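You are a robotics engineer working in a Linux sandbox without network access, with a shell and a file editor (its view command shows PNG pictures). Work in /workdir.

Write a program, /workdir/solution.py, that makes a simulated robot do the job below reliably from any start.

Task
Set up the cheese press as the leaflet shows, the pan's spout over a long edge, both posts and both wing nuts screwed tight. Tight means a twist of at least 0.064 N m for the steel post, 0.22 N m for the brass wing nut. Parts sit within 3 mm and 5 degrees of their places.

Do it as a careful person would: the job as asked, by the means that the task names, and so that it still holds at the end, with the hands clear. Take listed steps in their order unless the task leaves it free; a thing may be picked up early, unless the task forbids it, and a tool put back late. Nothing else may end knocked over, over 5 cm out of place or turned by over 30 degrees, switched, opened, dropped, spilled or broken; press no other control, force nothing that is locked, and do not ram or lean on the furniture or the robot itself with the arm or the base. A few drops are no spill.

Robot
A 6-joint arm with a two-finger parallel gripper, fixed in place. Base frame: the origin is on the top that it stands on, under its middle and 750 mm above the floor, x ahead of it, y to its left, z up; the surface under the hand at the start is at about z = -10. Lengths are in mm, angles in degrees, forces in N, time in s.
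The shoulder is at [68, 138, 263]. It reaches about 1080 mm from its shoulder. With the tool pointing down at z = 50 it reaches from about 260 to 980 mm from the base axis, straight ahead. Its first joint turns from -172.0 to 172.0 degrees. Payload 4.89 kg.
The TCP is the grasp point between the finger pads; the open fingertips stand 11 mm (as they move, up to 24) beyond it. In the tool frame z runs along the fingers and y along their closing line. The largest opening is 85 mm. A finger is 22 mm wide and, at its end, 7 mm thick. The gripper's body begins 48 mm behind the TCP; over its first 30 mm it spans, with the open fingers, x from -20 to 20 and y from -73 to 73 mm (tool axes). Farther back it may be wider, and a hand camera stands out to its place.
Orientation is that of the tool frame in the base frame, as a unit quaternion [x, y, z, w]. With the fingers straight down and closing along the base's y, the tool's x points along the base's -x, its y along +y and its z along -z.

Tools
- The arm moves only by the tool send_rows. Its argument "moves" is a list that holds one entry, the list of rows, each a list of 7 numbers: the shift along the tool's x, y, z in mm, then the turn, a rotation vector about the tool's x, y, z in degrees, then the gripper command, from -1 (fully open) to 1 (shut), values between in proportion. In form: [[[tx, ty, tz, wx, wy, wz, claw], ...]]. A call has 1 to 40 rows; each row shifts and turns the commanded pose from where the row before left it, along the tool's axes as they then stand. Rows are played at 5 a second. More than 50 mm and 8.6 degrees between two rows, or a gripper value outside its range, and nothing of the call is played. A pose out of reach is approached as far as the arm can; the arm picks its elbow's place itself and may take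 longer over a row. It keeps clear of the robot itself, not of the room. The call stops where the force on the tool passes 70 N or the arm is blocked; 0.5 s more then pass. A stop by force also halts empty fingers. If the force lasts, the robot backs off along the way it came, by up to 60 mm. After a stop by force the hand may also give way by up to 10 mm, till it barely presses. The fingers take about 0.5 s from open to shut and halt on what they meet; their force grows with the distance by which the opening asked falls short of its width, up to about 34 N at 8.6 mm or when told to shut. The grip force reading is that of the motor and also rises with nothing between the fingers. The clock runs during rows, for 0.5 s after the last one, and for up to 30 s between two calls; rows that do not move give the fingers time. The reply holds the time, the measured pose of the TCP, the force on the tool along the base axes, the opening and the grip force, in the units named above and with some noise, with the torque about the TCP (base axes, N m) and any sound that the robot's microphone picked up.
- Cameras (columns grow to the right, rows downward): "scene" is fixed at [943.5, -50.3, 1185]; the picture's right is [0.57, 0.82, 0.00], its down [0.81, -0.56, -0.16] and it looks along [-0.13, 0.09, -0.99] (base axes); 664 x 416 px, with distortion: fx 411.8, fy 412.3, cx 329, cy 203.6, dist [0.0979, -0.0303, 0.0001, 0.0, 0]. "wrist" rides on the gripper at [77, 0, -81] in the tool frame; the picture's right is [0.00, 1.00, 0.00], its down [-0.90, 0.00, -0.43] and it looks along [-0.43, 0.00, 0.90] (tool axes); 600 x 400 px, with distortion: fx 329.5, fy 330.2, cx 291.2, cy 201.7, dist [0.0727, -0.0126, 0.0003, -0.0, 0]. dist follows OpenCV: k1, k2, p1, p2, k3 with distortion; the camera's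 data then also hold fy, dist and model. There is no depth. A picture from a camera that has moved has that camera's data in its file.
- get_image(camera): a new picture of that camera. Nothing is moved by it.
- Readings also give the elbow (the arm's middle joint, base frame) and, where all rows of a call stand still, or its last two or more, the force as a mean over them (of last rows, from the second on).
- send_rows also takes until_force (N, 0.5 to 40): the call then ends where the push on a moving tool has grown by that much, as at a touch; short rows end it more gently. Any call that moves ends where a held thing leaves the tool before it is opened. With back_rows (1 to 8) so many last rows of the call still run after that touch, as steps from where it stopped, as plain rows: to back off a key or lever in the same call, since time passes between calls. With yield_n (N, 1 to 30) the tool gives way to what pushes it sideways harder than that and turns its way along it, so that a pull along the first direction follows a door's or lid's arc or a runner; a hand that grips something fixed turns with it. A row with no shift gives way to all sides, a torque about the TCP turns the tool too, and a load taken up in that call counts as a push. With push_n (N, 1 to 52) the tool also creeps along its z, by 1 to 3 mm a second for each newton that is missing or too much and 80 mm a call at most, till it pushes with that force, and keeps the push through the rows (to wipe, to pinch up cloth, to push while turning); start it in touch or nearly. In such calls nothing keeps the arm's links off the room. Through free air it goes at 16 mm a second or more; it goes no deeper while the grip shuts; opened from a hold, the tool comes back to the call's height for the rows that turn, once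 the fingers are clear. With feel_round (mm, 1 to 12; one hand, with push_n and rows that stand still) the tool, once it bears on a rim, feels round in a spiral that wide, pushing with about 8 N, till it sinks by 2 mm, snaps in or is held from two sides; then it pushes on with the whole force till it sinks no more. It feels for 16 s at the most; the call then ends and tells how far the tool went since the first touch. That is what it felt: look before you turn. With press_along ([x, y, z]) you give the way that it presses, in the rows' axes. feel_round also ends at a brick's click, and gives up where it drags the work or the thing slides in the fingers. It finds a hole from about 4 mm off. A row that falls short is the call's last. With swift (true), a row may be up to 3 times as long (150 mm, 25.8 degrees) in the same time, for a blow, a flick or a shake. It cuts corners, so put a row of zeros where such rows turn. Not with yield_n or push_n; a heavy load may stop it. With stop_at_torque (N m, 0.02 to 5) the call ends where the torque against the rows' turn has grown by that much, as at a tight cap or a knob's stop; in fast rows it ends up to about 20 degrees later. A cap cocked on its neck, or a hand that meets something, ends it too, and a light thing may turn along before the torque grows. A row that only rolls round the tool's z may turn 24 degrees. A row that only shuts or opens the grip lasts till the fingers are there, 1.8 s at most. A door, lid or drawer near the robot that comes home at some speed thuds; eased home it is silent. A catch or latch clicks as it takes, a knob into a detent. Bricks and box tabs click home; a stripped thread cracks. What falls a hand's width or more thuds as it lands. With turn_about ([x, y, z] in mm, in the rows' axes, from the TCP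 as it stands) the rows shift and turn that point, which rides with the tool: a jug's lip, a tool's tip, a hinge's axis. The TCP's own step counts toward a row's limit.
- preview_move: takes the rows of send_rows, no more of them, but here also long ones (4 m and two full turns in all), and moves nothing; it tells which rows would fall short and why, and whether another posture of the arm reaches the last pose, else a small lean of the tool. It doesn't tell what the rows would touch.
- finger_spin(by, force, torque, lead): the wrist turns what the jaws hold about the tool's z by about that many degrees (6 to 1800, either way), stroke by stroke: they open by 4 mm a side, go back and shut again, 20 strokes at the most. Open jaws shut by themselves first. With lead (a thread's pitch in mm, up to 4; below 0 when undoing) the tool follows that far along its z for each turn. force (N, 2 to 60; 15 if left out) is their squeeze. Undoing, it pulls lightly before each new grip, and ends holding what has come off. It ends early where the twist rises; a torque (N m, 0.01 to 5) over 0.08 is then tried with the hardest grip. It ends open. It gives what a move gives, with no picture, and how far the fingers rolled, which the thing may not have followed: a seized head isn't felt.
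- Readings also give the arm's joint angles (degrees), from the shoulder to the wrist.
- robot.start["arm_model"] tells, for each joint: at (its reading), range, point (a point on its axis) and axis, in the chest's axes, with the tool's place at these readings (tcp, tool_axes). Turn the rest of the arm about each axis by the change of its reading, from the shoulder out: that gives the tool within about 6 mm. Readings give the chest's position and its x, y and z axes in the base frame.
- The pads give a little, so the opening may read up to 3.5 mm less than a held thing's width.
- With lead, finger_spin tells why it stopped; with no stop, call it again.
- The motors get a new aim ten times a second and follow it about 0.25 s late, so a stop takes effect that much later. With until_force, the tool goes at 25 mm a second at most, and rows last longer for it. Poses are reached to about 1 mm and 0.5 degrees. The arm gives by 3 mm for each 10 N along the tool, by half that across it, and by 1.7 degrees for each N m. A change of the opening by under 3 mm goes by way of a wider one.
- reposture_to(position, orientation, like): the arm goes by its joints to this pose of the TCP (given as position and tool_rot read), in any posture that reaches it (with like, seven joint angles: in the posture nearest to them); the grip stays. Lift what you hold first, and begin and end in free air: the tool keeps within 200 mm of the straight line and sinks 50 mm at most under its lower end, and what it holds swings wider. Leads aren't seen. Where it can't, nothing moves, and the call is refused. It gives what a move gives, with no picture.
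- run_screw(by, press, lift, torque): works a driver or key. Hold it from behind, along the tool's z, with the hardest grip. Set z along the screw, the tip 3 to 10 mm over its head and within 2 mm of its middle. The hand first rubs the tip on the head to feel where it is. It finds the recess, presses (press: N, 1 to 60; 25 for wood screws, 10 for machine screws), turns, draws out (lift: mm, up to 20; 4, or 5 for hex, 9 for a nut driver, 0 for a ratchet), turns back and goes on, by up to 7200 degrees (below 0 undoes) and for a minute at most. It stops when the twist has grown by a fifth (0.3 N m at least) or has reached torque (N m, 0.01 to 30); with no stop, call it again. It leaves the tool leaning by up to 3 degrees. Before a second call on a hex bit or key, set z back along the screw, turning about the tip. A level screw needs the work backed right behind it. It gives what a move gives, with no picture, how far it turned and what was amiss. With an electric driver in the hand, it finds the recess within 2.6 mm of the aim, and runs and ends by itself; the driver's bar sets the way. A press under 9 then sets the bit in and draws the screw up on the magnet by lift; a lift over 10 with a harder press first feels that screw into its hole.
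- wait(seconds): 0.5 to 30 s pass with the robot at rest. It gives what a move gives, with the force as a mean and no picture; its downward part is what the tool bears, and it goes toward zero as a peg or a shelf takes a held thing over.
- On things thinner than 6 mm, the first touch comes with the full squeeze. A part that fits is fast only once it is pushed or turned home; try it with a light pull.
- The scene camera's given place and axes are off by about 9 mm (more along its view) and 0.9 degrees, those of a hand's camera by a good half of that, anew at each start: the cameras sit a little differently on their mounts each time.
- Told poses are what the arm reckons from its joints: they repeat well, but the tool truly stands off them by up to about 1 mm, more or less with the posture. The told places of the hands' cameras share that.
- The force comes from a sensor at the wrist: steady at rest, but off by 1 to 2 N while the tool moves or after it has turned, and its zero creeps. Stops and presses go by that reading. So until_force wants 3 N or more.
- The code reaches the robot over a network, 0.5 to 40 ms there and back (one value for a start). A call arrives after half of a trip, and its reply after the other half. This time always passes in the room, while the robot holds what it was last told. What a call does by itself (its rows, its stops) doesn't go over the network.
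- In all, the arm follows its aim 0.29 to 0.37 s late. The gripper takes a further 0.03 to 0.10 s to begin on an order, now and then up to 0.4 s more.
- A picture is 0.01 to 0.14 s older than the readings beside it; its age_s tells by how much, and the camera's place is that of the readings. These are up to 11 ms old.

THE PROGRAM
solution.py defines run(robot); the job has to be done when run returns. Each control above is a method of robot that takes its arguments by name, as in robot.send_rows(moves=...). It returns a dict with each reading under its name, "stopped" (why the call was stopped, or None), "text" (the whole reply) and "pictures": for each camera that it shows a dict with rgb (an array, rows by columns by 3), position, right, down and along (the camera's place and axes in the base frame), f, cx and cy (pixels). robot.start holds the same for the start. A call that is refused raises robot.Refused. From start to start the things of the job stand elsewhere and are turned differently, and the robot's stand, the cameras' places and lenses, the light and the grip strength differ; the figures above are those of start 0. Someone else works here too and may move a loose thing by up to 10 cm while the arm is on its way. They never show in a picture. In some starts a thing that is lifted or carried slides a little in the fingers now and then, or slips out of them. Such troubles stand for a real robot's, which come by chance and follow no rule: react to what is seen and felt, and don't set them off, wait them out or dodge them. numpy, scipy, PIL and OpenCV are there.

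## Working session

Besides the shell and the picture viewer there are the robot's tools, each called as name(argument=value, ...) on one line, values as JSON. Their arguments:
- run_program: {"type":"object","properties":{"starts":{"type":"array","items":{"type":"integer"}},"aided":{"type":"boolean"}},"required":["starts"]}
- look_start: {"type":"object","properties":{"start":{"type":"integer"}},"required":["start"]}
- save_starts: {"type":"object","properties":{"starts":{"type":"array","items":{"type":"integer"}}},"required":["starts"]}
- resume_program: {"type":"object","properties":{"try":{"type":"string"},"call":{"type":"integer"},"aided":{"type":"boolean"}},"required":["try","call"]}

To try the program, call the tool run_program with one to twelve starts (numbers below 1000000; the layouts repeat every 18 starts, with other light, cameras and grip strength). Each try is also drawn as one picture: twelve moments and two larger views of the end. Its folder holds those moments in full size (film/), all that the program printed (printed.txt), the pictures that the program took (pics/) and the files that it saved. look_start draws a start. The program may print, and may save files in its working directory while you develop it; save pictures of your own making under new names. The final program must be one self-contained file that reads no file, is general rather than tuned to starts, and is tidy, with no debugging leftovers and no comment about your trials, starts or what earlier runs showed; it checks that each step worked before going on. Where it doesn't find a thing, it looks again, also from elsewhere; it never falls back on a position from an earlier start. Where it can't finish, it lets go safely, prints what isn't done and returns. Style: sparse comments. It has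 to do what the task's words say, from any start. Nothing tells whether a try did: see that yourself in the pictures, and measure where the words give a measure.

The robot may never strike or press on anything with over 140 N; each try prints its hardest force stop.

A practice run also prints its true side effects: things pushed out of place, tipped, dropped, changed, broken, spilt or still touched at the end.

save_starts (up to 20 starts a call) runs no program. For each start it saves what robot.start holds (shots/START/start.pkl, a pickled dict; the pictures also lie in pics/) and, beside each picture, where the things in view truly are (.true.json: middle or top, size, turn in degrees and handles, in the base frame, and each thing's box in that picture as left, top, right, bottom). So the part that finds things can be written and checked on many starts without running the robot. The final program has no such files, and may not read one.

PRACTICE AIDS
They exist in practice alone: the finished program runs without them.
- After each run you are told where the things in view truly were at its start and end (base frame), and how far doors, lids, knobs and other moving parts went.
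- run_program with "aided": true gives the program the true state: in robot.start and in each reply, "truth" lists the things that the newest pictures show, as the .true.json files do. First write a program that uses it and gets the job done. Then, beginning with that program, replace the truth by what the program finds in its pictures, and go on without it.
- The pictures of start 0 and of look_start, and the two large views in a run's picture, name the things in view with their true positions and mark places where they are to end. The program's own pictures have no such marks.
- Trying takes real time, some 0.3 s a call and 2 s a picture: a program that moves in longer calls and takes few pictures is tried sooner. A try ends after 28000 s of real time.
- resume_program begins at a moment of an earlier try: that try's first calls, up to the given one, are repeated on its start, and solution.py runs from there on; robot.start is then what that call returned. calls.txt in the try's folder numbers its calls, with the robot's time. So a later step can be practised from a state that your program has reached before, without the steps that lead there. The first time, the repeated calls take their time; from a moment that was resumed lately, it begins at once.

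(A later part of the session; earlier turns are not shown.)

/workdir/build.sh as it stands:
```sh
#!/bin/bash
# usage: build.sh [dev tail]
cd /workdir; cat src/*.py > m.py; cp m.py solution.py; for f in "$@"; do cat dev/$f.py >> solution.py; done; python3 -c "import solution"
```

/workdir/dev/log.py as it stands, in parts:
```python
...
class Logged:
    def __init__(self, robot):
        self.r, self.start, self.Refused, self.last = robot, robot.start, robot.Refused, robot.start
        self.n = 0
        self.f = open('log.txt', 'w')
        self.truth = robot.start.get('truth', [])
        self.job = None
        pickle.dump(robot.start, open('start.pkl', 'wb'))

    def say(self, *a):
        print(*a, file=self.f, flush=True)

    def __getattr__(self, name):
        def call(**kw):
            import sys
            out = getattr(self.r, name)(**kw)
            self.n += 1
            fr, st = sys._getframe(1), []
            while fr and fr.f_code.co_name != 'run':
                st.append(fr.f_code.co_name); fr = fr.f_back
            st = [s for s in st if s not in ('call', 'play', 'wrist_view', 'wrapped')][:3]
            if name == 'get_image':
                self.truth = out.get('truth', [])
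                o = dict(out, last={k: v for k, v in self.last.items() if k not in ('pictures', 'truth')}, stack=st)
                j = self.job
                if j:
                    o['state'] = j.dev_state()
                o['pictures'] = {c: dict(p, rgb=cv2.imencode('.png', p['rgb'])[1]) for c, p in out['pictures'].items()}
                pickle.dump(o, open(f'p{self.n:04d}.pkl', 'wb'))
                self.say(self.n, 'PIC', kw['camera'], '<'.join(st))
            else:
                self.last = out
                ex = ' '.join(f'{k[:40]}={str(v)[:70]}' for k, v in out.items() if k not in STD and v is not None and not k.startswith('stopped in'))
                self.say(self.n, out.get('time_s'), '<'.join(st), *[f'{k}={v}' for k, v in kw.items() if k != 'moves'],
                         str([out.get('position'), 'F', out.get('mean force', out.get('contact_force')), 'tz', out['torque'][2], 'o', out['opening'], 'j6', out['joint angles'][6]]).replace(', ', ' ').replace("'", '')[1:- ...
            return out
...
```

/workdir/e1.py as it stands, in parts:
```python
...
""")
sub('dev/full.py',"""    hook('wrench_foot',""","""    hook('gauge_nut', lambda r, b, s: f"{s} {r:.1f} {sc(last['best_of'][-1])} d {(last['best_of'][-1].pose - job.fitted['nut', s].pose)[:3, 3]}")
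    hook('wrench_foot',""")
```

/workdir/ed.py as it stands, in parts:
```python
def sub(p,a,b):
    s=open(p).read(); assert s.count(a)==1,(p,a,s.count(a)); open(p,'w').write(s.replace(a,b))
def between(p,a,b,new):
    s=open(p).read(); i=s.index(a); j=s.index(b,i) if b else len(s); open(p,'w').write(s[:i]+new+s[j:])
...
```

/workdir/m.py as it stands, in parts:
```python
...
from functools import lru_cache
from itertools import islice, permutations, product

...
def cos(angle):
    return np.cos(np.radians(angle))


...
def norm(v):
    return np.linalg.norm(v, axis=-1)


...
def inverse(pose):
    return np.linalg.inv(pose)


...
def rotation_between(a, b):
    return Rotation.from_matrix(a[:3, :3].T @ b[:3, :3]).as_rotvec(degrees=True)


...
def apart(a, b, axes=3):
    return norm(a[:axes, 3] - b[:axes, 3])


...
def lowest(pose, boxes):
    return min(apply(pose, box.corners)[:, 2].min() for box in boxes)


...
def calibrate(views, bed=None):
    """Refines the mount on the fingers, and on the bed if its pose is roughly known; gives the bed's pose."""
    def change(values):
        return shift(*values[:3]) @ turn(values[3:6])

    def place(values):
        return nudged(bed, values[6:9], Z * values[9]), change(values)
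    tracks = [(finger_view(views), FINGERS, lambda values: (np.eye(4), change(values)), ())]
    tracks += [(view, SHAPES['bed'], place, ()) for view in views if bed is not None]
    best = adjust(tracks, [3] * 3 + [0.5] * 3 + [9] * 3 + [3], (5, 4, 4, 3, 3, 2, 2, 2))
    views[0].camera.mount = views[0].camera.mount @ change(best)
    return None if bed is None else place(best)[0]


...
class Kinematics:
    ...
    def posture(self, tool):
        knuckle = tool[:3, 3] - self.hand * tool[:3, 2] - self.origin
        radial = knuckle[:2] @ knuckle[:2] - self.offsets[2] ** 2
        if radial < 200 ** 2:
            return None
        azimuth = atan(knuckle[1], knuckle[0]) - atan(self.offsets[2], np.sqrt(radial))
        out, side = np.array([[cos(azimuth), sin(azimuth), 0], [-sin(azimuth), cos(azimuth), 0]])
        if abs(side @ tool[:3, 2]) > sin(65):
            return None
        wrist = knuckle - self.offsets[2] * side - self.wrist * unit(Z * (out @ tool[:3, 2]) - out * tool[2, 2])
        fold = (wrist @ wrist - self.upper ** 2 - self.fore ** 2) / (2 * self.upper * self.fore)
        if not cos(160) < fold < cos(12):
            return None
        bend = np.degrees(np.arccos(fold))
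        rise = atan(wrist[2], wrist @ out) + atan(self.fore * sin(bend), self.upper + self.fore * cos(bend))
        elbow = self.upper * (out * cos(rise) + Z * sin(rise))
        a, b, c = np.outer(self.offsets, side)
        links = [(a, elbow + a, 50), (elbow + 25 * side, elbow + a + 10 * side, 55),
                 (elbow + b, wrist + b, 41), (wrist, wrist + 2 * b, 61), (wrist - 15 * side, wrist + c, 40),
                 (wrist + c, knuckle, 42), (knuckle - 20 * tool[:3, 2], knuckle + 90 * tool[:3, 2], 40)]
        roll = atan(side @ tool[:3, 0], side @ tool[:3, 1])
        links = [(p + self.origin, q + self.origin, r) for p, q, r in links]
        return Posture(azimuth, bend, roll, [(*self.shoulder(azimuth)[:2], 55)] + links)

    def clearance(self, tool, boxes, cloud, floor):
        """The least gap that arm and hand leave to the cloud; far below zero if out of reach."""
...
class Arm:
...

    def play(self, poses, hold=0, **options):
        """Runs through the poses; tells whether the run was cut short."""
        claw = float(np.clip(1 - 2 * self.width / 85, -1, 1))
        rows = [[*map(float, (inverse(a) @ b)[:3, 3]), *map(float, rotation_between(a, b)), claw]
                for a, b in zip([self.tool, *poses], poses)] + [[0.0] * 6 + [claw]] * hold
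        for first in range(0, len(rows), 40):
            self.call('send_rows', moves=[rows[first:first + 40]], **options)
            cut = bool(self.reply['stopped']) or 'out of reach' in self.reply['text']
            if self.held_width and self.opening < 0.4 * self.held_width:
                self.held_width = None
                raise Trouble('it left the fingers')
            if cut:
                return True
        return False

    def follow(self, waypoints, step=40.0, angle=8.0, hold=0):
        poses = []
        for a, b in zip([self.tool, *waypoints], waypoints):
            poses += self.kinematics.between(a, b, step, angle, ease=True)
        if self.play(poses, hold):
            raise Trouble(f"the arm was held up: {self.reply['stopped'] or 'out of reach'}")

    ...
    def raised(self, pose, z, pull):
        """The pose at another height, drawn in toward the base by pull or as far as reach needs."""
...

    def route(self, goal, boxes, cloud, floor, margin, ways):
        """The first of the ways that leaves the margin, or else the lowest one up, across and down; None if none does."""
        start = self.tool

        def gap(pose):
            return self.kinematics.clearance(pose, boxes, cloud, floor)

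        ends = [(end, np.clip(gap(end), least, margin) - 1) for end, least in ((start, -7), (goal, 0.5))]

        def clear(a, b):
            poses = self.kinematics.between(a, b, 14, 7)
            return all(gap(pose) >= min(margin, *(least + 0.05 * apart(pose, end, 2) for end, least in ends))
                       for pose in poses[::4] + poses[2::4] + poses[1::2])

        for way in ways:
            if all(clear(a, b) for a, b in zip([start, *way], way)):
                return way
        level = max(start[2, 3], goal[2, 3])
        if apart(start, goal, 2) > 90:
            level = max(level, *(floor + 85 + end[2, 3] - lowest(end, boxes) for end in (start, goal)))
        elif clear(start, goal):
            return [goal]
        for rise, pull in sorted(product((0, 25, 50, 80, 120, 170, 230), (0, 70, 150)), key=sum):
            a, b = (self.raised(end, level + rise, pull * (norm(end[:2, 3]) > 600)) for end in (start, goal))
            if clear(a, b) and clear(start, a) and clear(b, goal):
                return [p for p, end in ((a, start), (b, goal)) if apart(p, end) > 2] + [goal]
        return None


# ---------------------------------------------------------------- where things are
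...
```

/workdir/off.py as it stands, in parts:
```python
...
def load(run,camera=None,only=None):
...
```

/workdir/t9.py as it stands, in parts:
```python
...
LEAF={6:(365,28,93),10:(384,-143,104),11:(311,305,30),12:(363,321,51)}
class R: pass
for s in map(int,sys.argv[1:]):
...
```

```bash
cd /workdir; python3 - <<'E'
import pickle
st,out=pickle.load(open('runs/022_start120/body.pkl','rb'))
print({t[:200] for p,t in out if 'would fall short' not in t})
E
cat > e2.py <<'E'
from ed import *
sub(C,"cos(160) < fold","cos(156) < fold")
sub(D,'''    def play(self, poses, hold=0, **options):
        """Runs through the poses; tells whether the run was cut short."""
        claw = float(np.clip(1 - 2 * self.width / 85, -1, 1))
        rows = [[*map(float, (inverse(a) @ b)[:3, 3]), *map(float, rotation_between(a, b)), claw]
                for a, b in zip([self.tool, *poses], poses)] + [[0.0] * 6 + [claw]] * hold
''','''    def rows(self, poses, hold=0):
        claw = float(np.clip(1 - 2 * self.width / 85, -1, 1))
        return [[*map(float, (inverse(a) @ b)[:3, 3]), *map(float, rotation_between(a, b)), claw]
                for a, b in zip([self.tool, *poses], poses)] + [[0.0] * 6 + [claw]] * hold

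    def along(self, waypoints, step, angle, ease=False):
        return [pose for a, b in zip([self.tool, *waypoints], waypoints)
                for pose in self.kinematics.between(a, b, step, angle, ease)]

    def reaches(self, waypoints):
        """Asks the robot whether it can go that way."""
        poses = self.along(waypoints, 40, 12)
        poses = poses[::-1 - len(poses) // 40][::-1]
        return 'would fall short' not in self.robot.preview_move(moves=[self.rows(poses)])['text']

    def play(self, poses, hold=0, **options):
        """Runs through the poses; tells whether the run was cut short."""
        rows = self.rows(poses, hold)
''')
sub(D,'''        poses = []
        for a, b in zip([self.tool, *waypoints], waypoints):
            poses += self.kinematics.between(a, b, step, angle, ease=True)
        if self.play(poses, hold):
''','''        if self.play(self.along(waypoints, step, angle, ease=True), hold):
''')
between(D,'''    def route(self''','''        return None
''','''    def route(self, goal, boxes, cloud, floor, margin, ways):
        """The first of the ways that leaves the margin, else the lowest one up, across and down, else None."""
        start = self.tool

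        def gap(pose):
            return self.kinematics.clearance(pose, boxes, cloud, floor)

        ends = [(end, np.clip(gap(end), least, margin) - 1) for end, least in ((start, -7), (goal, 0.5))]

        def clear(a, b):
            poses = self.kinematics.between(a, b, 14, 7)
            return all(gap(pose) >= min(margin, *(least + 0.05 * apart(pose, end, 2) for end, least in ends))
                       for pose in poses[::4] + poses[2::4] + poses[1::2])

        def arches():
            level = max(start[2, 3], goal[2, 3])
            if apart(start, goal, 2) > 90:
                level = max(level, *(floor + 85 + end[2, 3] - lowest(end, boxes) for end in (start, goal)))
            else:
                yield [goal]
            for rise, pull in sorted(product((0, 25, 50, 80, 120, 170, 230), (0, 70, 150)), key=sum):
                tops = [self.raised(end, level + rise, pull * (norm(end[:2, 3]) > 600)) for end in (start, goal)]
                yield [top for top, end in zip(tops, (start, goal)) if apart(top, end) > 2] + [goal]

        for way in chain(ways, arches()):
            legs = sorted(zip([start, *way], way), key=lambda leg: -apart(*leg))
            if all(clear(*leg) for leg in legs) and self.reaches(way):
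                return way
''')
sub(A,"import islice,","import chain, islice,")
sub('dev/full.py',"""            else:
                self.last = out""","""            elif name == 'preview_move':
                self.n -= PREVIEW_FREE
                if 'fall short' in out['text'] or not self.said:
                    self.said = True
                    self.say('  ## preview', '<'.join(st), out['text'][:200])
            else:
                self.last = out""")
sub('dev/full.py',"        self.job = None\n","        self.job = self.said = None\n")
sub('dev/full.py',"STD = {","PREVIEW_FREE = 0\nSTD = {")
E
cat ed.py; head -5 runs/022_start120/calls.txt
```

```text
{'every row is in reach'}
def sub(p,a,b):
    s=open(p).read(); assert s.count(a)==1,(p,a,s.count(a)); open(p,'w').write(s.replace(a,b))
def between(p,a,b,new):
    s=open(p).read(); i=s.index(a); j=s.index(b,i) if b else len(s); open(p,'w').write(s[:i]+new+s[j:])
A,B,C,D,E,F=['src/'+n+'.py' for n in 'a_shapes b_vision c_arm d_hand e_bench f_job'.split()]
1 0.1 s preview_move
2 0.1 s preview_move
3 0.1 s preview_move
4 0.2 s preview_move
5 0.2 s preview_move
```

```bash
cd /workdir; python3 e2.py && sed -i 's/^                self.n -= PREVIEW_FREE$//; /^PREVIEW_FREE/d' dev/full.py && sed -i "s/return 'would fall short' not in self.robot/return 'fall short' not in self.robot/" src/d_hand.py && ./build.sh log full; sed -i "s/^class R: pass/class R:\n    def preview_move(self, moves): assert len(moves[0])<=40; return dict(text='ok')/" t9.py t.py ex.py; tail -45 src/d_hand.py; (timeout 500 python3 t9.py 1 12 7 & timeout 500 python3 t9.py 0 6 13; wait)
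```

```text
        return View(picture, tool, self.camera, finger_boxes(self.opening))

    def scene_view(self):
        picture = self.robot.get_image(camera='scene')['pictures']['scene']
        return View(picture, told_pose(picture), Camera(np.eye(4)))

    def raised(self, pose, z, pull):
        """The pose at another height, drawn in toward the base by pull or as far as reach needs."""
        inward = unit((self.kinematics.origin - pose[:3, 3]) * [1, 1, 0])
        for extra in range(0, 300, 10):
            out = nudged(pose, inward * (pull + extra) + Z * (z - pose[2, 3]))
            posture = self.kinematics.posture(out)
            if posture and posture.bend > 18:
                return out
        return nudged(pose, Z * (z - pose[2, 3]))

    def route(self, goal, boxes, cloud, floor, margin, ways):
        """The first of the ways that leaves the margin, else the lowest one up, across and down, else None."""
        start = self.tool

        def gap(pose):
            return self.kinematics.clearance(pose, boxes, cloud, floor)

        ends = [(end, np.clip(gap(end), least, margin) - 1) for end, least in ((start, -7), (goal, 0.5))]

        def clear(a, b):
            poses = self.kinematics.between(a, b, 14, 7)
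            return all(gap(pose) >= min(margin, *(least + 0.05 * apart(pose, end, 2) for end, least in ends))
                       for pose in poses[::4] + poses[2::4] + poses[1::2])

        def arches():
            level = max(start[2, 3], goal[2, 3])
            if apart(start, goal, 2) > 90:
                level = max(level, *(floor + 85 + end[2, 3] - lowest(end, boxes) for end in (start, goal)))
            else:
                yield [goal]
            for rise, pull in sorted(product((0, 25, 50, 80, 120, 170, 230), (0, 70, 150)), key=sum):
                tops = [self.raised(end, level + rise, pull * (norm(end[:2, 3]) > 600)) for end in (start, goal)]
                yield [top for top, end in zip(tops, (start, goal)) if apart(top, end) > 2] + [goal]

        for way in chain(ways, arches()):
            legs = sorted(zip([start, *way], way), key=lambda leg: -apart(*leg))
            if all(clear(*leg) for leg in legs) and self.reaches(way):
                return way
        return None
1 pos:0/37 pos:0/33 pan:6/42 mol:17/39 fol:0/36 pus:0/38 bar:-/24 spr:0/41 spr:0/39 yok:-/23 was:6/47 was:-/27 nut:0/47 nut:0/41 0.3
0 pos:0/37 pos:0/33 pan:3/39 mol:9/38 fol:1/37 pus:0/38 bar:-/34 spr:0/43 spr:2/43 yok:-/40 was:6/49 was:6/44 nut:0/46 nut:0/39 0.2
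12 pos:0/37 pos:0/33 pan:6/42 mol:9/37 fol:0/36 pus:0/39 bar:-/25 spr:0/43 spr:3/40 yok:-/24 was:14/49 was:-/27 nut:0/46 nut:0/41 0.2
6 pos:0/36 pos:0/32 pan:1/40 mol:1/37 fol:1/37 pus:0/38 bar:-/35 spr:0/43 spr:0/40 yok:-/40 was:6/48 was:6/42 nut:0/47 nut:0/40 0.1
7 pos:0/37 pos:0/32 pan:6/41 mol:6/34 fol:0/35 pus:0/38 bar:-/24 spr:0/41 spr:0/40 yok:-/23 was:11/53 was:-/27 nut:0/47 nut:0/41 0.2
13 pos:2/36 pos:2/31 pan:8/40 mol:6/36 fol:0/36 pus:0/39 bar:-/25 spr:5/43 spr:8/43 yok:-/24 was:-/33 was:-/27 nut:8/46 nut:14/42 0.3Traceback (most recent call last):
  File "/workdir/e2.py", line 64, in <module>
    sub('dev/full.py',"""            else:
    ~~~^^^^^^^^^^^^^^^^^^^^^^^^^^^^^^^^^^^
                    self.last = out""","""            elif name == 'preview_move':
                    ^^^^^^^^^^^^^^^^^^^^^^^^^^^^^^^^^^^^^^^^^^^^^^^^^^^^^^^^^^^^^^
    ...<4 lines>...
                else:
                ^^^^^
                    self.last = out""")
                    ^^^^^^^^^^^^^^^^^^^
  File "/workdir/ed.py", line 2, in sub
    s=open(p).read(); assert s.count(a)==1,(p,a,s.count(a)); open(p,'w').write(s.replace(a,b))
                             ^^^^^^^^^^^^^
AssertionError: ('dev/full.py', '            else:\n                self.last = out', 0)
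```

```bash
cd /workdir; cat src/b_vision.py
```

```text
# ---------------------------------------------------------------- vision

MOUNT = shift(77, 0, -81.5) @ turn(Y * -25.48) @ turn(Z * 90)
Sighting = namedtuple('Sighting', 'pose score seen')


def told_pose(picture):
    pose = shift(*picture['position'])
    axes = np.column_stack([picture['right'], picture['down'], picture['along']])
    pose[:3, :3] = Rotation.from_matrix(axes).as_matrix()
    return pose


def sample(image, pixels):
    grid = np.asarray(pixels, np.float32).reshape(len(pixels), -1, 2)
    values = cv2.remap(image, grid, None, cv2.INTER_LINEAR, borderMode=cv2.BORDER_REPLICATE)
    return values.reshape(*np.shape(pixels)[:-1], *image.shape[2:])


def edge_field(image, grain):
    """Per pixel, the edge normal's doubled angle as a vector whose length tends to 1 at clear edges."""
    gx, gy = (cv2.Scharr(image, cv2.CV_32F, *order) / 32 for order in ((1, 0), (0, 1)))
    xx, yy, xy = (gx * gx).mean(2), (gy * gy).mean(2), (gx * gy).mean(2)
    return np.dstack([xx - yy, 2 * xy]) / (xx + yy + np.float32(grain ** 2))[..., None]


class Camera:
    def __init__(self, mount):
        self.mount = mount


class View:
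    """A picture with the pose of what carries its camera, and the boxes there that block it."""

    def __init__(self, picture, carrier, camera, blinds=()):
        self.picture, self.carrier, self.camera, self.rgb = picture, carrier, camera, picture['rgb']
        self.focal = np.array([picture['f'], picture.get('fy', picture['f'])])
        self.centre = np.array([picture['cx'], picture['cy']])
        self.lens = picture.get('dist', np.zeros(5))
        self.image = cv2.GaussianBlur(np.sqrt(self.rgb.astype(np.float32) + 40) * 28, (0, 0), 0.6)
        self.free = np.zeros(self.rgb.shape[:2], np.float32)
        self.free[4:-3, 3:-3] = 1
        for box in blinds:
            points = apply(carrier, box.skin(8))
            pixels = self.project(points[apply(inverse(self.pose), points)[:, 2] > 20])
            if len(pixels) > 2:
                cv2.fillConvexPoly(self.free, cv2.convexHull(pixels.clip(-3000, 3000).astype(np.int32)), 0)
        self.free = cv2.erode(self.free, np.ones((5, 5)))
        slope = np.sqrt((np.diff(self.image, axis=0)[:, 1:] ** 2 + np.diff(self.image, axis=1)[1:] ** 2).mean(2))
        self.grain = 1.2 + 1.2 * np.percentile(slope, 40)
        self.field = edge_field(self.image, self.grain)

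    @property
    def pose(self):
        return self.carrier @ self.camera.mount

    @property
    def eye(self):
        return self.pose[:3, 3]

    def project(self, points, mount_change=None):
        pose = self.pose if mount_change is None else self.pose @ mount_change
        local = (points - pose[:3, 3]) @ pose[:3, :3]
        x, y = np.moveaxis(local[..., :2] / np.maximum(local[..., 2:], 1e-3), -1, 0).clip(-9, 9)
        k1, k2, p1, p2 = self.lens[:4]
        r = np.minimum(x * x + y * y, 1.6)
        gain = 1 + k1 * r + k2 * r * r + 2 * p1 * y + 2 * p2 * x
        return np.stack([x * gain + p2 * r, y * gain + p1 * r], -1) * self.focal + self.centre

    def shows(self, points):
        return sample(self.free, self.project(points)) > 0.5

    def visible(self, shape, pose, others):
        """The shape's edges that this picture can show, and their share of its outline."""
        edges = shape.outline(pose, self.eye)
        points = apply(pose, edges[:, :3])
        keep = self.shows(points)
        for other, place in others:
            keep &= ~other.hides(place, points, self.eye, 2.0)
        return edges[keep], keep.mean()

    def trace(self, edges, pose, reach, mount_change=None):
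        """For each model edge: its pixel, its normal, the way to the picture's edge and that edge's clarity."""
        points = apply(pose, edges[:, :3])
        pixels = self.project(points, mount_change)
        along = unit(self.project(points + 0.3 * edges[:, 3:] @ pose[:3, :3].T, mount_change) - pixels)
        normal = along[:, ::-1] * [1, -1]
        steps = np.arange(-reach - 1, reach + 1.1, 0.5)
        line = pixels[:, None] + steps[:, None] * normal[:, None]
        profile = sum(sample(self.image, line + k * along[:, None]) for k in (-1, 0, 1)) / 3
        slope = np.sqrt(((profile[:, 2:] - profile[:, :-2]) ** 2).mean(2))
        left, mid, right = slope[:, :-2], slope[:, 1:-1], slope[:, 2:]
        doubled = np.column_stack([normal[:, 0] ** 2 - normal[:, 1] ** 2, 2 * normal[:, 0] * normal[:, 1]])
        clarity = (sample(self.field, line[:, 2:-2]) * doubled[:, None]).sum(2).clip(0) * (mid >= left) * (mid > right)
        ways = steps[2:-2] + (0.25 * (right - left) / np.maximum(2 * mid - left - right, 1e-6)).clip(-0.3, 0.3)
        best = np.arange(len(edges)), (clarity * mid ** 0.25 * np.exp(-(ways / reach) ** 2)).argmax(1)
        return pixels, normal, ways[best], clarity[best]


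def adjust(tracks, spread, reaches):
    """Robust least squares on the distances between model edges and picture edges.

    A track is (view, shape, place, others), where place maps the parameters to the shape's pose
    and to a change of the camera's mount. spread is how far each parameter is expected to move.
    """
    spread = np.array(spread, float)
    values = np.zeros(len(spread))
    for reach in reaches:
        normal_matrix, pull = np.diag(spread ** -2.0), -values / spread ** 2
        for view, shape, place, others in tracks:
            pose, change = place(values)
            edges, _ = view.visible(shape, pose, others)
            if len(edges) < 6:
                continue
            pixels, normal, way, clarity = view.trace(edges, pose, reach, change)
            moved = [place(values + d) for d in np.eye(len(values)) * 0.02]
            slopes = np.column_stack([((view.project(apply(p, edges[:, :3]), c) - pixels) * normal).sum(1) / 0.02
                                      for p, c in moved])
            weight = clarity ** 2 / (1 + (way / (0.4 * reach)) ** 2) ** 2
            normal_matrix += slopes.T * weight @ slopes
            pull += slopes.T @ (weight * way)
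        values += np.linalg.solve(normal_matrix, pull)
    return values


def judge(views, shape, pose, others=(), upright_weight=1.0):
    """How well the picture that agrees least bears the pose out."""
    scores, shares = [], []
    for view in views:
        edges, share = view.visible(shape, pose, others)
        shares.append(share)
        if len(edges) >= 10:
            _, normal, way, clarity = view.trace(edges, pose, 2)
            scores.append(np.average(clarity * np.exp(-(way / 1.3) ** 2), weights=normal ** 2 @ [upright_weight, 1] + 1e-9))
    return Sighting(pose, min(scores, default=0.0), max(shares))


def best_of(sightings):
    return max(sightings, key=lambda sighting: sighting.score)


def paleness(view, shape, pose):
    """The share of a slab's upper outline along which it is paler than its surroundings."""
    face = shape.solids[0]
    ring = apply(pose, face.corners[[1, 3, 7, 5]])
    points = np.vstack([segment(a, b, 10)[:, :3] for a, b in zip(ring, np.roll(ring, 1, 0))])
    points = points[view.shows(points)]
    if len(points) < 10:
        return 0.0
    outward = unit(points - ring.mean(0))
    inside, outside = (sample(view.image[..., 2], view.project(points + way * outward)) for way in (-8, 12))
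    return np.mean(inside > 1.07 * outside)


def spout_bearing(views, pose):
    """How far from where the pan's pose has it a grey tongue sticks out over the wood; None if none does."""
    angles = np.arange(-180, 180, 2.0)
    patch = np.array(list(product((-7, 0, 7, -22, 22), (-74, -79, -84), [5])))
    points = np.vstack([apply(pose @ turn(Z * angle), patch) for angle in angles])
    contrasts = []
    for view in views:
        colour = sample(view.image, view.project(points))
        grey = (colour[:, 2] / colour[:, 0]).reshape(-1, 5, 3).mean(2)
        shown = view.shows(points).reshape(len(angles), -1).all(1)
        contrasts.append(shown * (grey[:, :3].mean(1) - grey[:, 3:].max(1)))
    contrast = np.max(contrasts, 0)
    return angles[contrast.argmax()] if contrast.max() > 0.09 else None


def steely(view, pose):
    """The share of a post's length along which it is greyer than what lies on both sides of it."""
    axis = apply(pose, np.outer(np.linspace(5, 180, 24), Z))
    side = 16 * unit(np.cross(pose[:3, 2], view.eye - axis))
    colour = sample(view.image, view.project(np.array([axis, axis - side, axis + side])))
    grey = colour[..., 2] / colour[..., 0]
    return np.mean(grey[0] > grey[1:].max(0) + 0.04)


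def ribbed(view, pose):
    """How clearly coils run across the flank of a spring."""
    flank = 8.5 * unit(apply(inverse(pose), view.eye) * [1, 1, 0])
    pixels = view.project(apply(pose, flank + np.outer(np.linspace(2, 30, 30), Z)))
    x, y = unit(pixels[-1] - pixels[0])
    return np.mean(sample(view.field, pixels) @ [x * x - y * y, 2 * x * y])


def hollow(view, pose):
    """Above zero if the pusher's socket shows in its underside, below zero if it shows in its top."""
    facing = unit(view.eye - apply(pose, 22.5 * Z)) @ pose[:3, 2]
    return -np.sign(facing) * (abs(facing) > 0.25) * judge([view], HOLLOW, pose @ shift(z=45 * (facing > 0))).score


CUES = {'post': steely, 'spring': ribbed, 'pusher': hollow}


def fit(views, shape, pose, others=(), spread=(5, 5, 1, 0, 0, 5), reaches=(4, 3, 3, 2, 2, 2), frame=None):
    """Refines a pose by shifts along and turns about the frame's axes (by default the base's, at the shape)."""
    frame = shift(*apply(pose, shape.middle)) if frame is None else frame
    free, local = np.flatnonzero(spread), inverse(frame) @ pose

    def place(values):
        full = np.zeros(6)
        full[free] = values
        return frame @ shift(*full[:3]) @ turn(full[3:]) @ local, None
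    values = adjust([(view, shape, place, others) for view in views], np.array(spread)[free], reaches)
    return judge(views, shape, place(values)[0], others)


def search(view, shape, stances, centre, span, count=6):
    """The likeliest poses for a shape that stands in one of the stances within span of the centre."""
    eye = view.eye
    level = np.mean([apply(stance, shape.middle)[2] for stance in stances])
    depth = eye[2] - level
    pitch = max(norm(eye - [*centre[:2], level]) / view.focal[0], 0.5, shape.radius / 80)
    top = max(apply(stance, shape.bounds.corners)[:, 2].max() for stance in stances)
    if eye[2] - top < 40:
        return []
    margin = span + max(abs(apply(stance, shape.bounds.corners)[:, :2]).max() for stance in stances)
    limits = np.array([(centre[:2] + s * margin - eye[:2]) * depth / (eye[2] - z)
                       for s in (-1, 1) for z in (top, 2 * level - top)]).clip(-2.5 * depth, 2.5 * depth)
    corner = limits.min(0)
    xs, ys = (np.arange(a, b + 4 * pitch, pitch) for a, b in zip(corner, limits.max(0)))
    pixels = view.project(eye + np.dstack([*np.meshgrid(xs, ys), np.full((len(ys), len(xs)), -depth)]))
    blur = 0.4 * norm(pixels[len(ys) // 2, len(xs) // 2] - pixels[len(ys) // 2, len(xs) // 2 + 1])
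    field = edge_field(sample(cv2.GaussianBlur(view.image, (0, 0), np.clip(blur, 0.2, 3)), pixels), 1.3 * view.grain)
    bins = np.array([cv2.dilate((field @ np.float32([cos(45 * k), sin(45 * k)])).clip(0) ** 2, np.ones((2, 2)))
                     for k in range(8)])
    bins = np.where(sample(view.free, pixels) > 0.5, bins - 0.4 * np.roll(bins, 4, 0), np.float32(0.15))

    stride = 1.5 * pitch
    ticks = np.arange(-span, span + stride, stride)
    tile = max(8, int(depth * (0.12 if top - level > 50 else 0.35) / stride))
    tiles = np.array_split(np.arange(len(ticks)), -(-len(ticks) // tile))
    scores = np.zeros((len(ticks), len(ticks)), np.float32)
    chosen = np.zeros(scores.shape, int)
    for rows, columns in product(tiles, tiles):
        gx, gy = centre[0] + ticks[columns], centre[1] + ticks[rows]
        if not view.shows(np.array(list(product(gx[::max(1, len(gx) // 3)], gy[::max(1, len(gy) // 3)], [level])))).any():
            continue
        window = np.s_[rows[0]:rows[-1] + 1, columns[0]:columns[-1] + 1]
        for index, stance in enumerate(stances):
            edges = shape.outline(shift(gx.mean(), gy.mean()) @ stance, eye)
            edges = edges[np.linspace(0, len(edges) - 1, min(len(edges), 80)).astype(int)]
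            points, tangents = apply(stance, edges[:, :3]) - eye, edges[:, 3:] @ stance[:3, :3].T
            flat = tangents[:, :2] - (points[:, :2] + [gx.mean(), gy.mean()]) * tangents[:, 2:] / points[:, 2:]
            which = np.round(atan(flat[:, 0], -flat[:, 1]) / 22.5).astype(int) % 8
            gain = -depth / points[:, 2:]
            ix = (((points[:, :1] + gx) * gain - corner[0]) / pitch + 1).astype(np.int32).clip(0, len(xs) - 1)
            iy = (((points[:, 1:2] + gy) * gain - corner[1]) / pitch + 1).astype(np.int32).clip(0, len(ys) - 1)
            found = bins.take(((which[:, None] * len(ys) + iy) * len(xs))[:, :, None] + ix[:, None, :]).mean(0)
            chosen[window][found > scores[window]] = index
            scores[window] = np.maximum(scores[window], found)
    poses, gap = [], max(2, int(0.2 * min(shape.radius, 60) / stride))
    while len(poses) < count and scores.max() > 0.17:
        row, column = np.unravel_index(scores.argmax(), scores.shape)
        poses.append(shift(centre[0] + ticks[column], centre[1] + ticks[row]) @ stances[chosen[row, column]])
        scores[max(0, row - gap):row + gap + 1, max(0, column - gap):column + gap + 1] = 0
    return poses


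def finger_view(views):
    """The mean of pictures taken with the hand wide open, in which little but the fingers stays sharp."""
    return View({**views[0].picture, 'rgb': np.mean([view.rgb for view in views], 0)}, np.eye(4), views[0].camera)


def calibrate_roughly(views):
    """Shifts the hand camera's mount to where the fingers look as they do."""
    view = finger_view(views)
    view.camera.mount = MOUNT
    ticks = np.linspace(-12, 12, 31)
    offsets = np.array(list(product(ticks, ticks, 2 * ticks))) @ MOUNT[:3, :3].T
    edges = FINGERS.edges[::2]
    pixels = view.project(edges[:, :3] + offsets[:, None])
    ax, ay = np.moveaxis(unit(view.project(edges[:, :3] + edges[:, 3:] + offsets[:, None]) - pixels), -1, 0)
    field = sample(cv2.GaussianBlur(edge_field(view.image, 8), (0, 0), 1.5) * view.free[..., None], pixels)
    agreement = (field[..., 0] * (ay * ay - ax * ax) - field[..., 1] * 2 * ax * ay).mean(1)
    view.camera.mount = shift(*-offsets[agreement.argmax()]) @ MOUNT
    calibrate(views)


def calibrate(views, bed=None):
    """Refines the mount on the fingers, and on the bed if its pose is roughly known; gives the bed's pose."""
    def change(values):
        return shift(*values[:3]) @ turn(values[3:6])

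    def place(values):
        return nudged(bed, values[6:9], Z * values[9]), change(values)
    tracks = [(finger_view(views), FINGERS, lambda values: (np.eye(4), change(values)), ())]
    tracks += [(view, SHAPES['bed'], place, ()) for view in views if bed is not None]
    best = adjust(tracks, [3] * 3 + [0.5] * 3 + [9] * 3 + [3], (5, 4, 4, 3, 3, 2, 2, 2))
    views[0].camera.mount = views[0].camera.mount @ change(best)
    return None if bed is None else place(best)[0]
```

```bash
cd /workdir; cat > e3.py <<'E'
from ed import *
sub('dev/log.py',"""            else:
                self.last = out""","""            elif name == 'preview_move':
                if 'fall short' in out['text']:
                    self.say('  ## preview', '<'.join(st), out['text'][:200])
            else:
                self.last = out""")
sub(D,"return 'would fall short' not in self.robot","return 'fall short' not in self.robot")
E
python3 e3.py; ./build.sh log full; grep -h "left the fingers" runs/0*/printed.txt | sed 's/.*fitting the //' | sort | uniq -c; for r in $(ls runs | cut -c1-3 | sort -u); do echo -n "$r: "; grep -h "left the fingers" runs/$r*/printed.txt 2>/dev/null| sed 's/.*fitting the //; s/:.*//' | sort | uniq -c | tr -s ' \n' ' '; echo; done; (timeout 500 python3 t9.py 1 12 7 & timeout 500 python3 t9.py 0 6 13; wait); python3 -m pyflakes m.py; awk 'length>120' m.py | wc -l
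```

```text
      2 bar: it left the fingers
      3 follower: it left the fingers
      2 mold: it left the fingers
     13 nut: it left the fingers
      3 pan: it left the fingers
     10 post: it left the fingers
      6 pusher: it left the fingers
      9 spring: it left the fingers
      3 washer: it left the fingers
      3 yoke: it left the fingers
002: 
003: 
004: 
005: 
006: 
007: 
008: 
009: 
010: 
011: 
012: 
013: 
014: 
015:  2 bar 1 nut 2 pan 2 spring 
016: 
017:  1 nut 1 pan 3 post 1 pusher 
018:  2 follower 1 mold 2 nut 4 post 1 spring 2 washer 1 yoke 
019:  2 post 2 pusher 1 washer 1 yoke 
020:  4 nut 1 post 1 pusher 2 spring 
021:  1 follower 1 mold 5 nut 2 pusher 4 spring 1 yoke 
022: 
1 pos:0/37 pos:0/33 pan:14/42 mol:17/39 fol:0/36 pus:0/38 bar:-/24 spr:0/41 spr:0/39 yok:-/23 was:6/47 was:-/27 nut:0/47 nut:0/41 0.3
0 pos:0/37 pos:0/33 pan:3/39 mol:9/38 fol:1/37 pus:0/38 bar:-/34 spr:0/43 spr:2/43 yok:-/40 was:6/49 was:6/44 nut:0/46 nut:0/39 0.2
12 pos:0/37 pos:0/33 pan:14/43 mol:9/37 fol:0/36 pus:0/39 bar:-/25 spr:0/43 spr:3/40 yok:-/24 was:14/49 was:-/27 nut:0/46 nut:0/41 0.2
6 pos:0/36 pos:0/32 pan:1/40 mol:1/37 fol:1/37 pus:0/38 bar:-/35 spr:0/43 spr:0/40 yok:-/40 was:6/48 was:6/42 nut:0/47 nut:0/40 0.2
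7 pos:0/37 pos:0/32 pan:12/43 mol:6/34 fol:0/35 pus:0/38 bar:-/24 spr:0/41 spr:0/40 yok:-/23 was:11/53 was:-/27 nut:0/47 nut:0/41 0.2
13 pos:2/36 pos:2/31 pan:14/42 mol:6/36 fol:0/36 pus:0/39 bar:-/25 spr:5/43 spr:8/43 yok:-/24 was:-/33 was:-/27 nut:8/46 nut:14/42 0.4
27
python3.13: No module named pyflakes
```

```bash
cd /workdir; cat dev/dropper.py; cat sh.py; grep -n '.\{121,\}' src/*.py | cut -c1-200
```

```text
_pick = Job.pick
def _dropping_pick(job, kind, side):
    arm = job.arm
    if not hasattr(job, 'rng'):
        job.rng, job.orig, job.done = np.random.default_rng(int(os.getcwd().split('start')[-1].split('_')[0])), arm.play, set()
    rng = job.rng
    chance = 0.6 if kind in ('post', 'spring', 'nut') else 0.3
    left = [int(min(rng.exponential(12), 35)) + 7 if (kind, side) not in job.done and rng.random() < chance else 9999]
    job.done.add((kind, side))
    def play(poses, hold=0, **o):
        if job.load and arm.held_width and len(poses) >= left[0] and not o:
            n, left[0] = max(left[0], 1), 9999
            claws = [1.0] * n + [float(1 - 2 * (arm.opening + 3) / 85)] * 3
            ps = (poses + [poses[-1]] * 3)[:n + 3]
            rows = [[*map(float, (inverse(a) @ b)[:3, 3]), *map(float, rotation_between(a, b)), c] for a, b, c in zip([arm.tool, *ps], ps, claws)]
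            for first in range(0, len(rows), 40):
                arm.call('send_rows', moves=[rows[first:first + 40]])
            arm.held_width = None
            raise Trouble(f'DROP from {(ps[n - 1] @ job.held)[2, 3] - job.table:.0f}')
        if job.load:
            left[0] -= len(poses)
            if left[0] < 0:
                left[0] = 9999
        return job.orig(poses, hold, **o)
    arm.play = play
    _pick(job, kind, side)


Job.pick = _dropping_pick
# sh.py run n1 n2 ... : pictures with the job's beliefs (green), load (red)
from off import *
run='runs/'+sys.argv[1]; ns=[int(a) for a in sys.argv[2:] if a.isdigit()]
ims=[]
for n in ns:
    o=pickle.load(open(f'{run}/p{n:04d}.pkl','rb')); st=o['state']
    v=load(run,Camera(st['mount']),[n])[0]
    items=[(k,P) for k,P,f in st['things'] if k!=st['load'] and norm(P[:3,3]-v.eye)<900] if 'raw' not in sys.argv else []
    if st['load'] and 'raw' not in sys.argv: items.append((st['load'],v.carrier@st['held'],(0,0,255)))
    im=draw(v,items,2); cv2.putText(im,str(n),(10,40),0,1.2,(0,255,255),2); ims.append(im)
mont(ims,'v/a.png',min(len(ims),2 if len(ims)<5 else 3),0.5 if len(ims)<5 else 0.4)
src/a_shapes.py:164:            return np.maximum(np.minimum(far, (root - b) / a).clip(0, 1) - np.maximum(near, (-root - b) / a).clip(0, 1), 0)
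src/a_shapes.py:229:        return np.maximum(np.where(pace > 0, meets, 1).min(1).clip(0, 1) - np.where(pace < 0, meets, 0).max(1).clip(0, 1), 0)
src/a_shapes.py:315:    [(-7, 42.6, 10.4), (7, 42.6, 10.4)], [(11, 44.6, -26.85), (11, 48.6, -26.85)], [(10.2, 43.6, 8.3), (10.2, 48, 8.3)])])
src/b_vision.py:136:            scores.append(np.average(clarity * np.exp(-(way / 1.3) ** 2), weights=normal ** 2 @ [upright_weight, 1] + 1e-9))
src/b_vision.py:240:        if not view.shows(np.array(list(product(gx[::max(1, len(gx) // 3)], gy[::max(1, len(gy) // 3)], [level])))).any():
src/d_hand.py:61:            if apart(self.tool, goal, 2) > 0.35 or apart(self.tool, goal) > 1 or norm(rotation_between(self.tool, goal)) > 0.5:
src/d_hand.py:109:                turned += self.roll(limit - turned, 3, lead, stop_at_torque=float(min(0.7 * torque, 1.15 * torque - twist)))
src/e_bench.py:84:                if t is not thing and t.part and norm(t.middle - thing.middle) < t.shape.radius + thing.shape.radius + 40]
src/e_bench.py:114:        free = (tools[i] for i in np.argsort(costs) if self.kinematics.clearance(tools[i], boxes, cloud, self.table) > 22)
src/e_bench.py:128:            hidden = [sum(t.shape.hides(t.pose, eyes, target + 12 * way) for t in self.things) > 0 for way in (X, -X, Y, -Y)]
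src/e_bench.py:129:            return 90 * np.mean(hidden, 0) + sum(200 * (1 - 2 * norm(unit(eyes - target) - unit(view.eye - target))).clip(0)
src/e_bench.py:153:                if (sighting.score > part.clear + 0.04 and sighting.seen > (0.55 if kind == 'pan' else 0.75) and kind in self.missing()
src/e_bench.py:253:                spots = [apply(s.pose, SHAPES[kind].middle) for s in self.locate(kind, views, target, 200) if s.score > 0.24]
src/e_bench.py:392:            pose = fit([view], shape, nudged(pivot, -Z * slide) @ turn(Y * tip) @ local, (), spread, reaches, pivot).pose
src/f_job.py:9:PECKS = [(0.0, 0.0)] + [(r * cos(a), r * sin(a)) for r, step in ((1.4, 60), (2.7, 30), (4, 20)) for a in range(0, 360, step)]
src/f_job.py:50:        return max(0, (24 if gape else 12) - gap) + max(0, 32 - min(p.bend for p in postures)) / 2 + abs(postures[0].roll) / 60
src/f_job.py:81:            options = [self.rated(thing, Grip(abs(pitch) / 3 + 3 * bool(pitch) + narrower, hold, part._replace(gape=part.gape - narrower)), cloud)
src/f_job.py:95:            frame = shift(*apply(thing.pose, spot)) @ turn(Z * atan(-line[0], line[1])) @ turn(X * (slope - np.clip(slope, -11, 11)))
src/f_job.py:108:        found = [*([] if thing.lying else self.top_grips(thing, cloud)), *(self.side_grips(thing, cloud) if thing.astray else [])]
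src/f_job.py:129:            thing = Thing(was.kind, shift(*was.middle + way) @ turn(Z * yaw) @ shift(*-was.middle) @ was.pose, astray=True)
src/f_job.py:147:        near = [t for t in self.things if t.part and not t.fitted and t is not self.load and apart(t.pose, tool, 2) < 330]
src/f_job.py:162:        choices = [[self.kinematics.posture(t.pose @ grip.hold) for grip in grips if grip.cost < min(g.cost for g in grips) + 8]
src/f_job.py:164:        lookouts = [self.kinematics.posture(shift(*apply(self.bed.pose, [x, 0, 340])) @ downward(0)) for x in (-380, 380)]
src/f_job.py:181:        views = [self.look(apply(leaflet.pose, [0, 0, 150]), 480, [heading(leaflet.pose) + yaw], 10) for yaw in (30, 90)]
src/f_job.py:322:        return apart(thing.pose, seat, 2) < 2.8 and abs((thing.pose - seat)[2, 3]) < 3.5 and max(askew, tilt(thing.pose)) < 4
src/f_job.py:368:        tools = [shift(*post.pose[:3, 3] + Z * 21) @ downward(yaw, -38) @ shift(z=12 - fingertip(20)) for yaw in range(0, 360, 15)]
src/f_job.py:464:        starts = [nudged(self.seat('nut', side), -Z * sunk, Z * spin) for sunk in (0, 3, 6, 9) for spin in range(0, 180, 12)]
```

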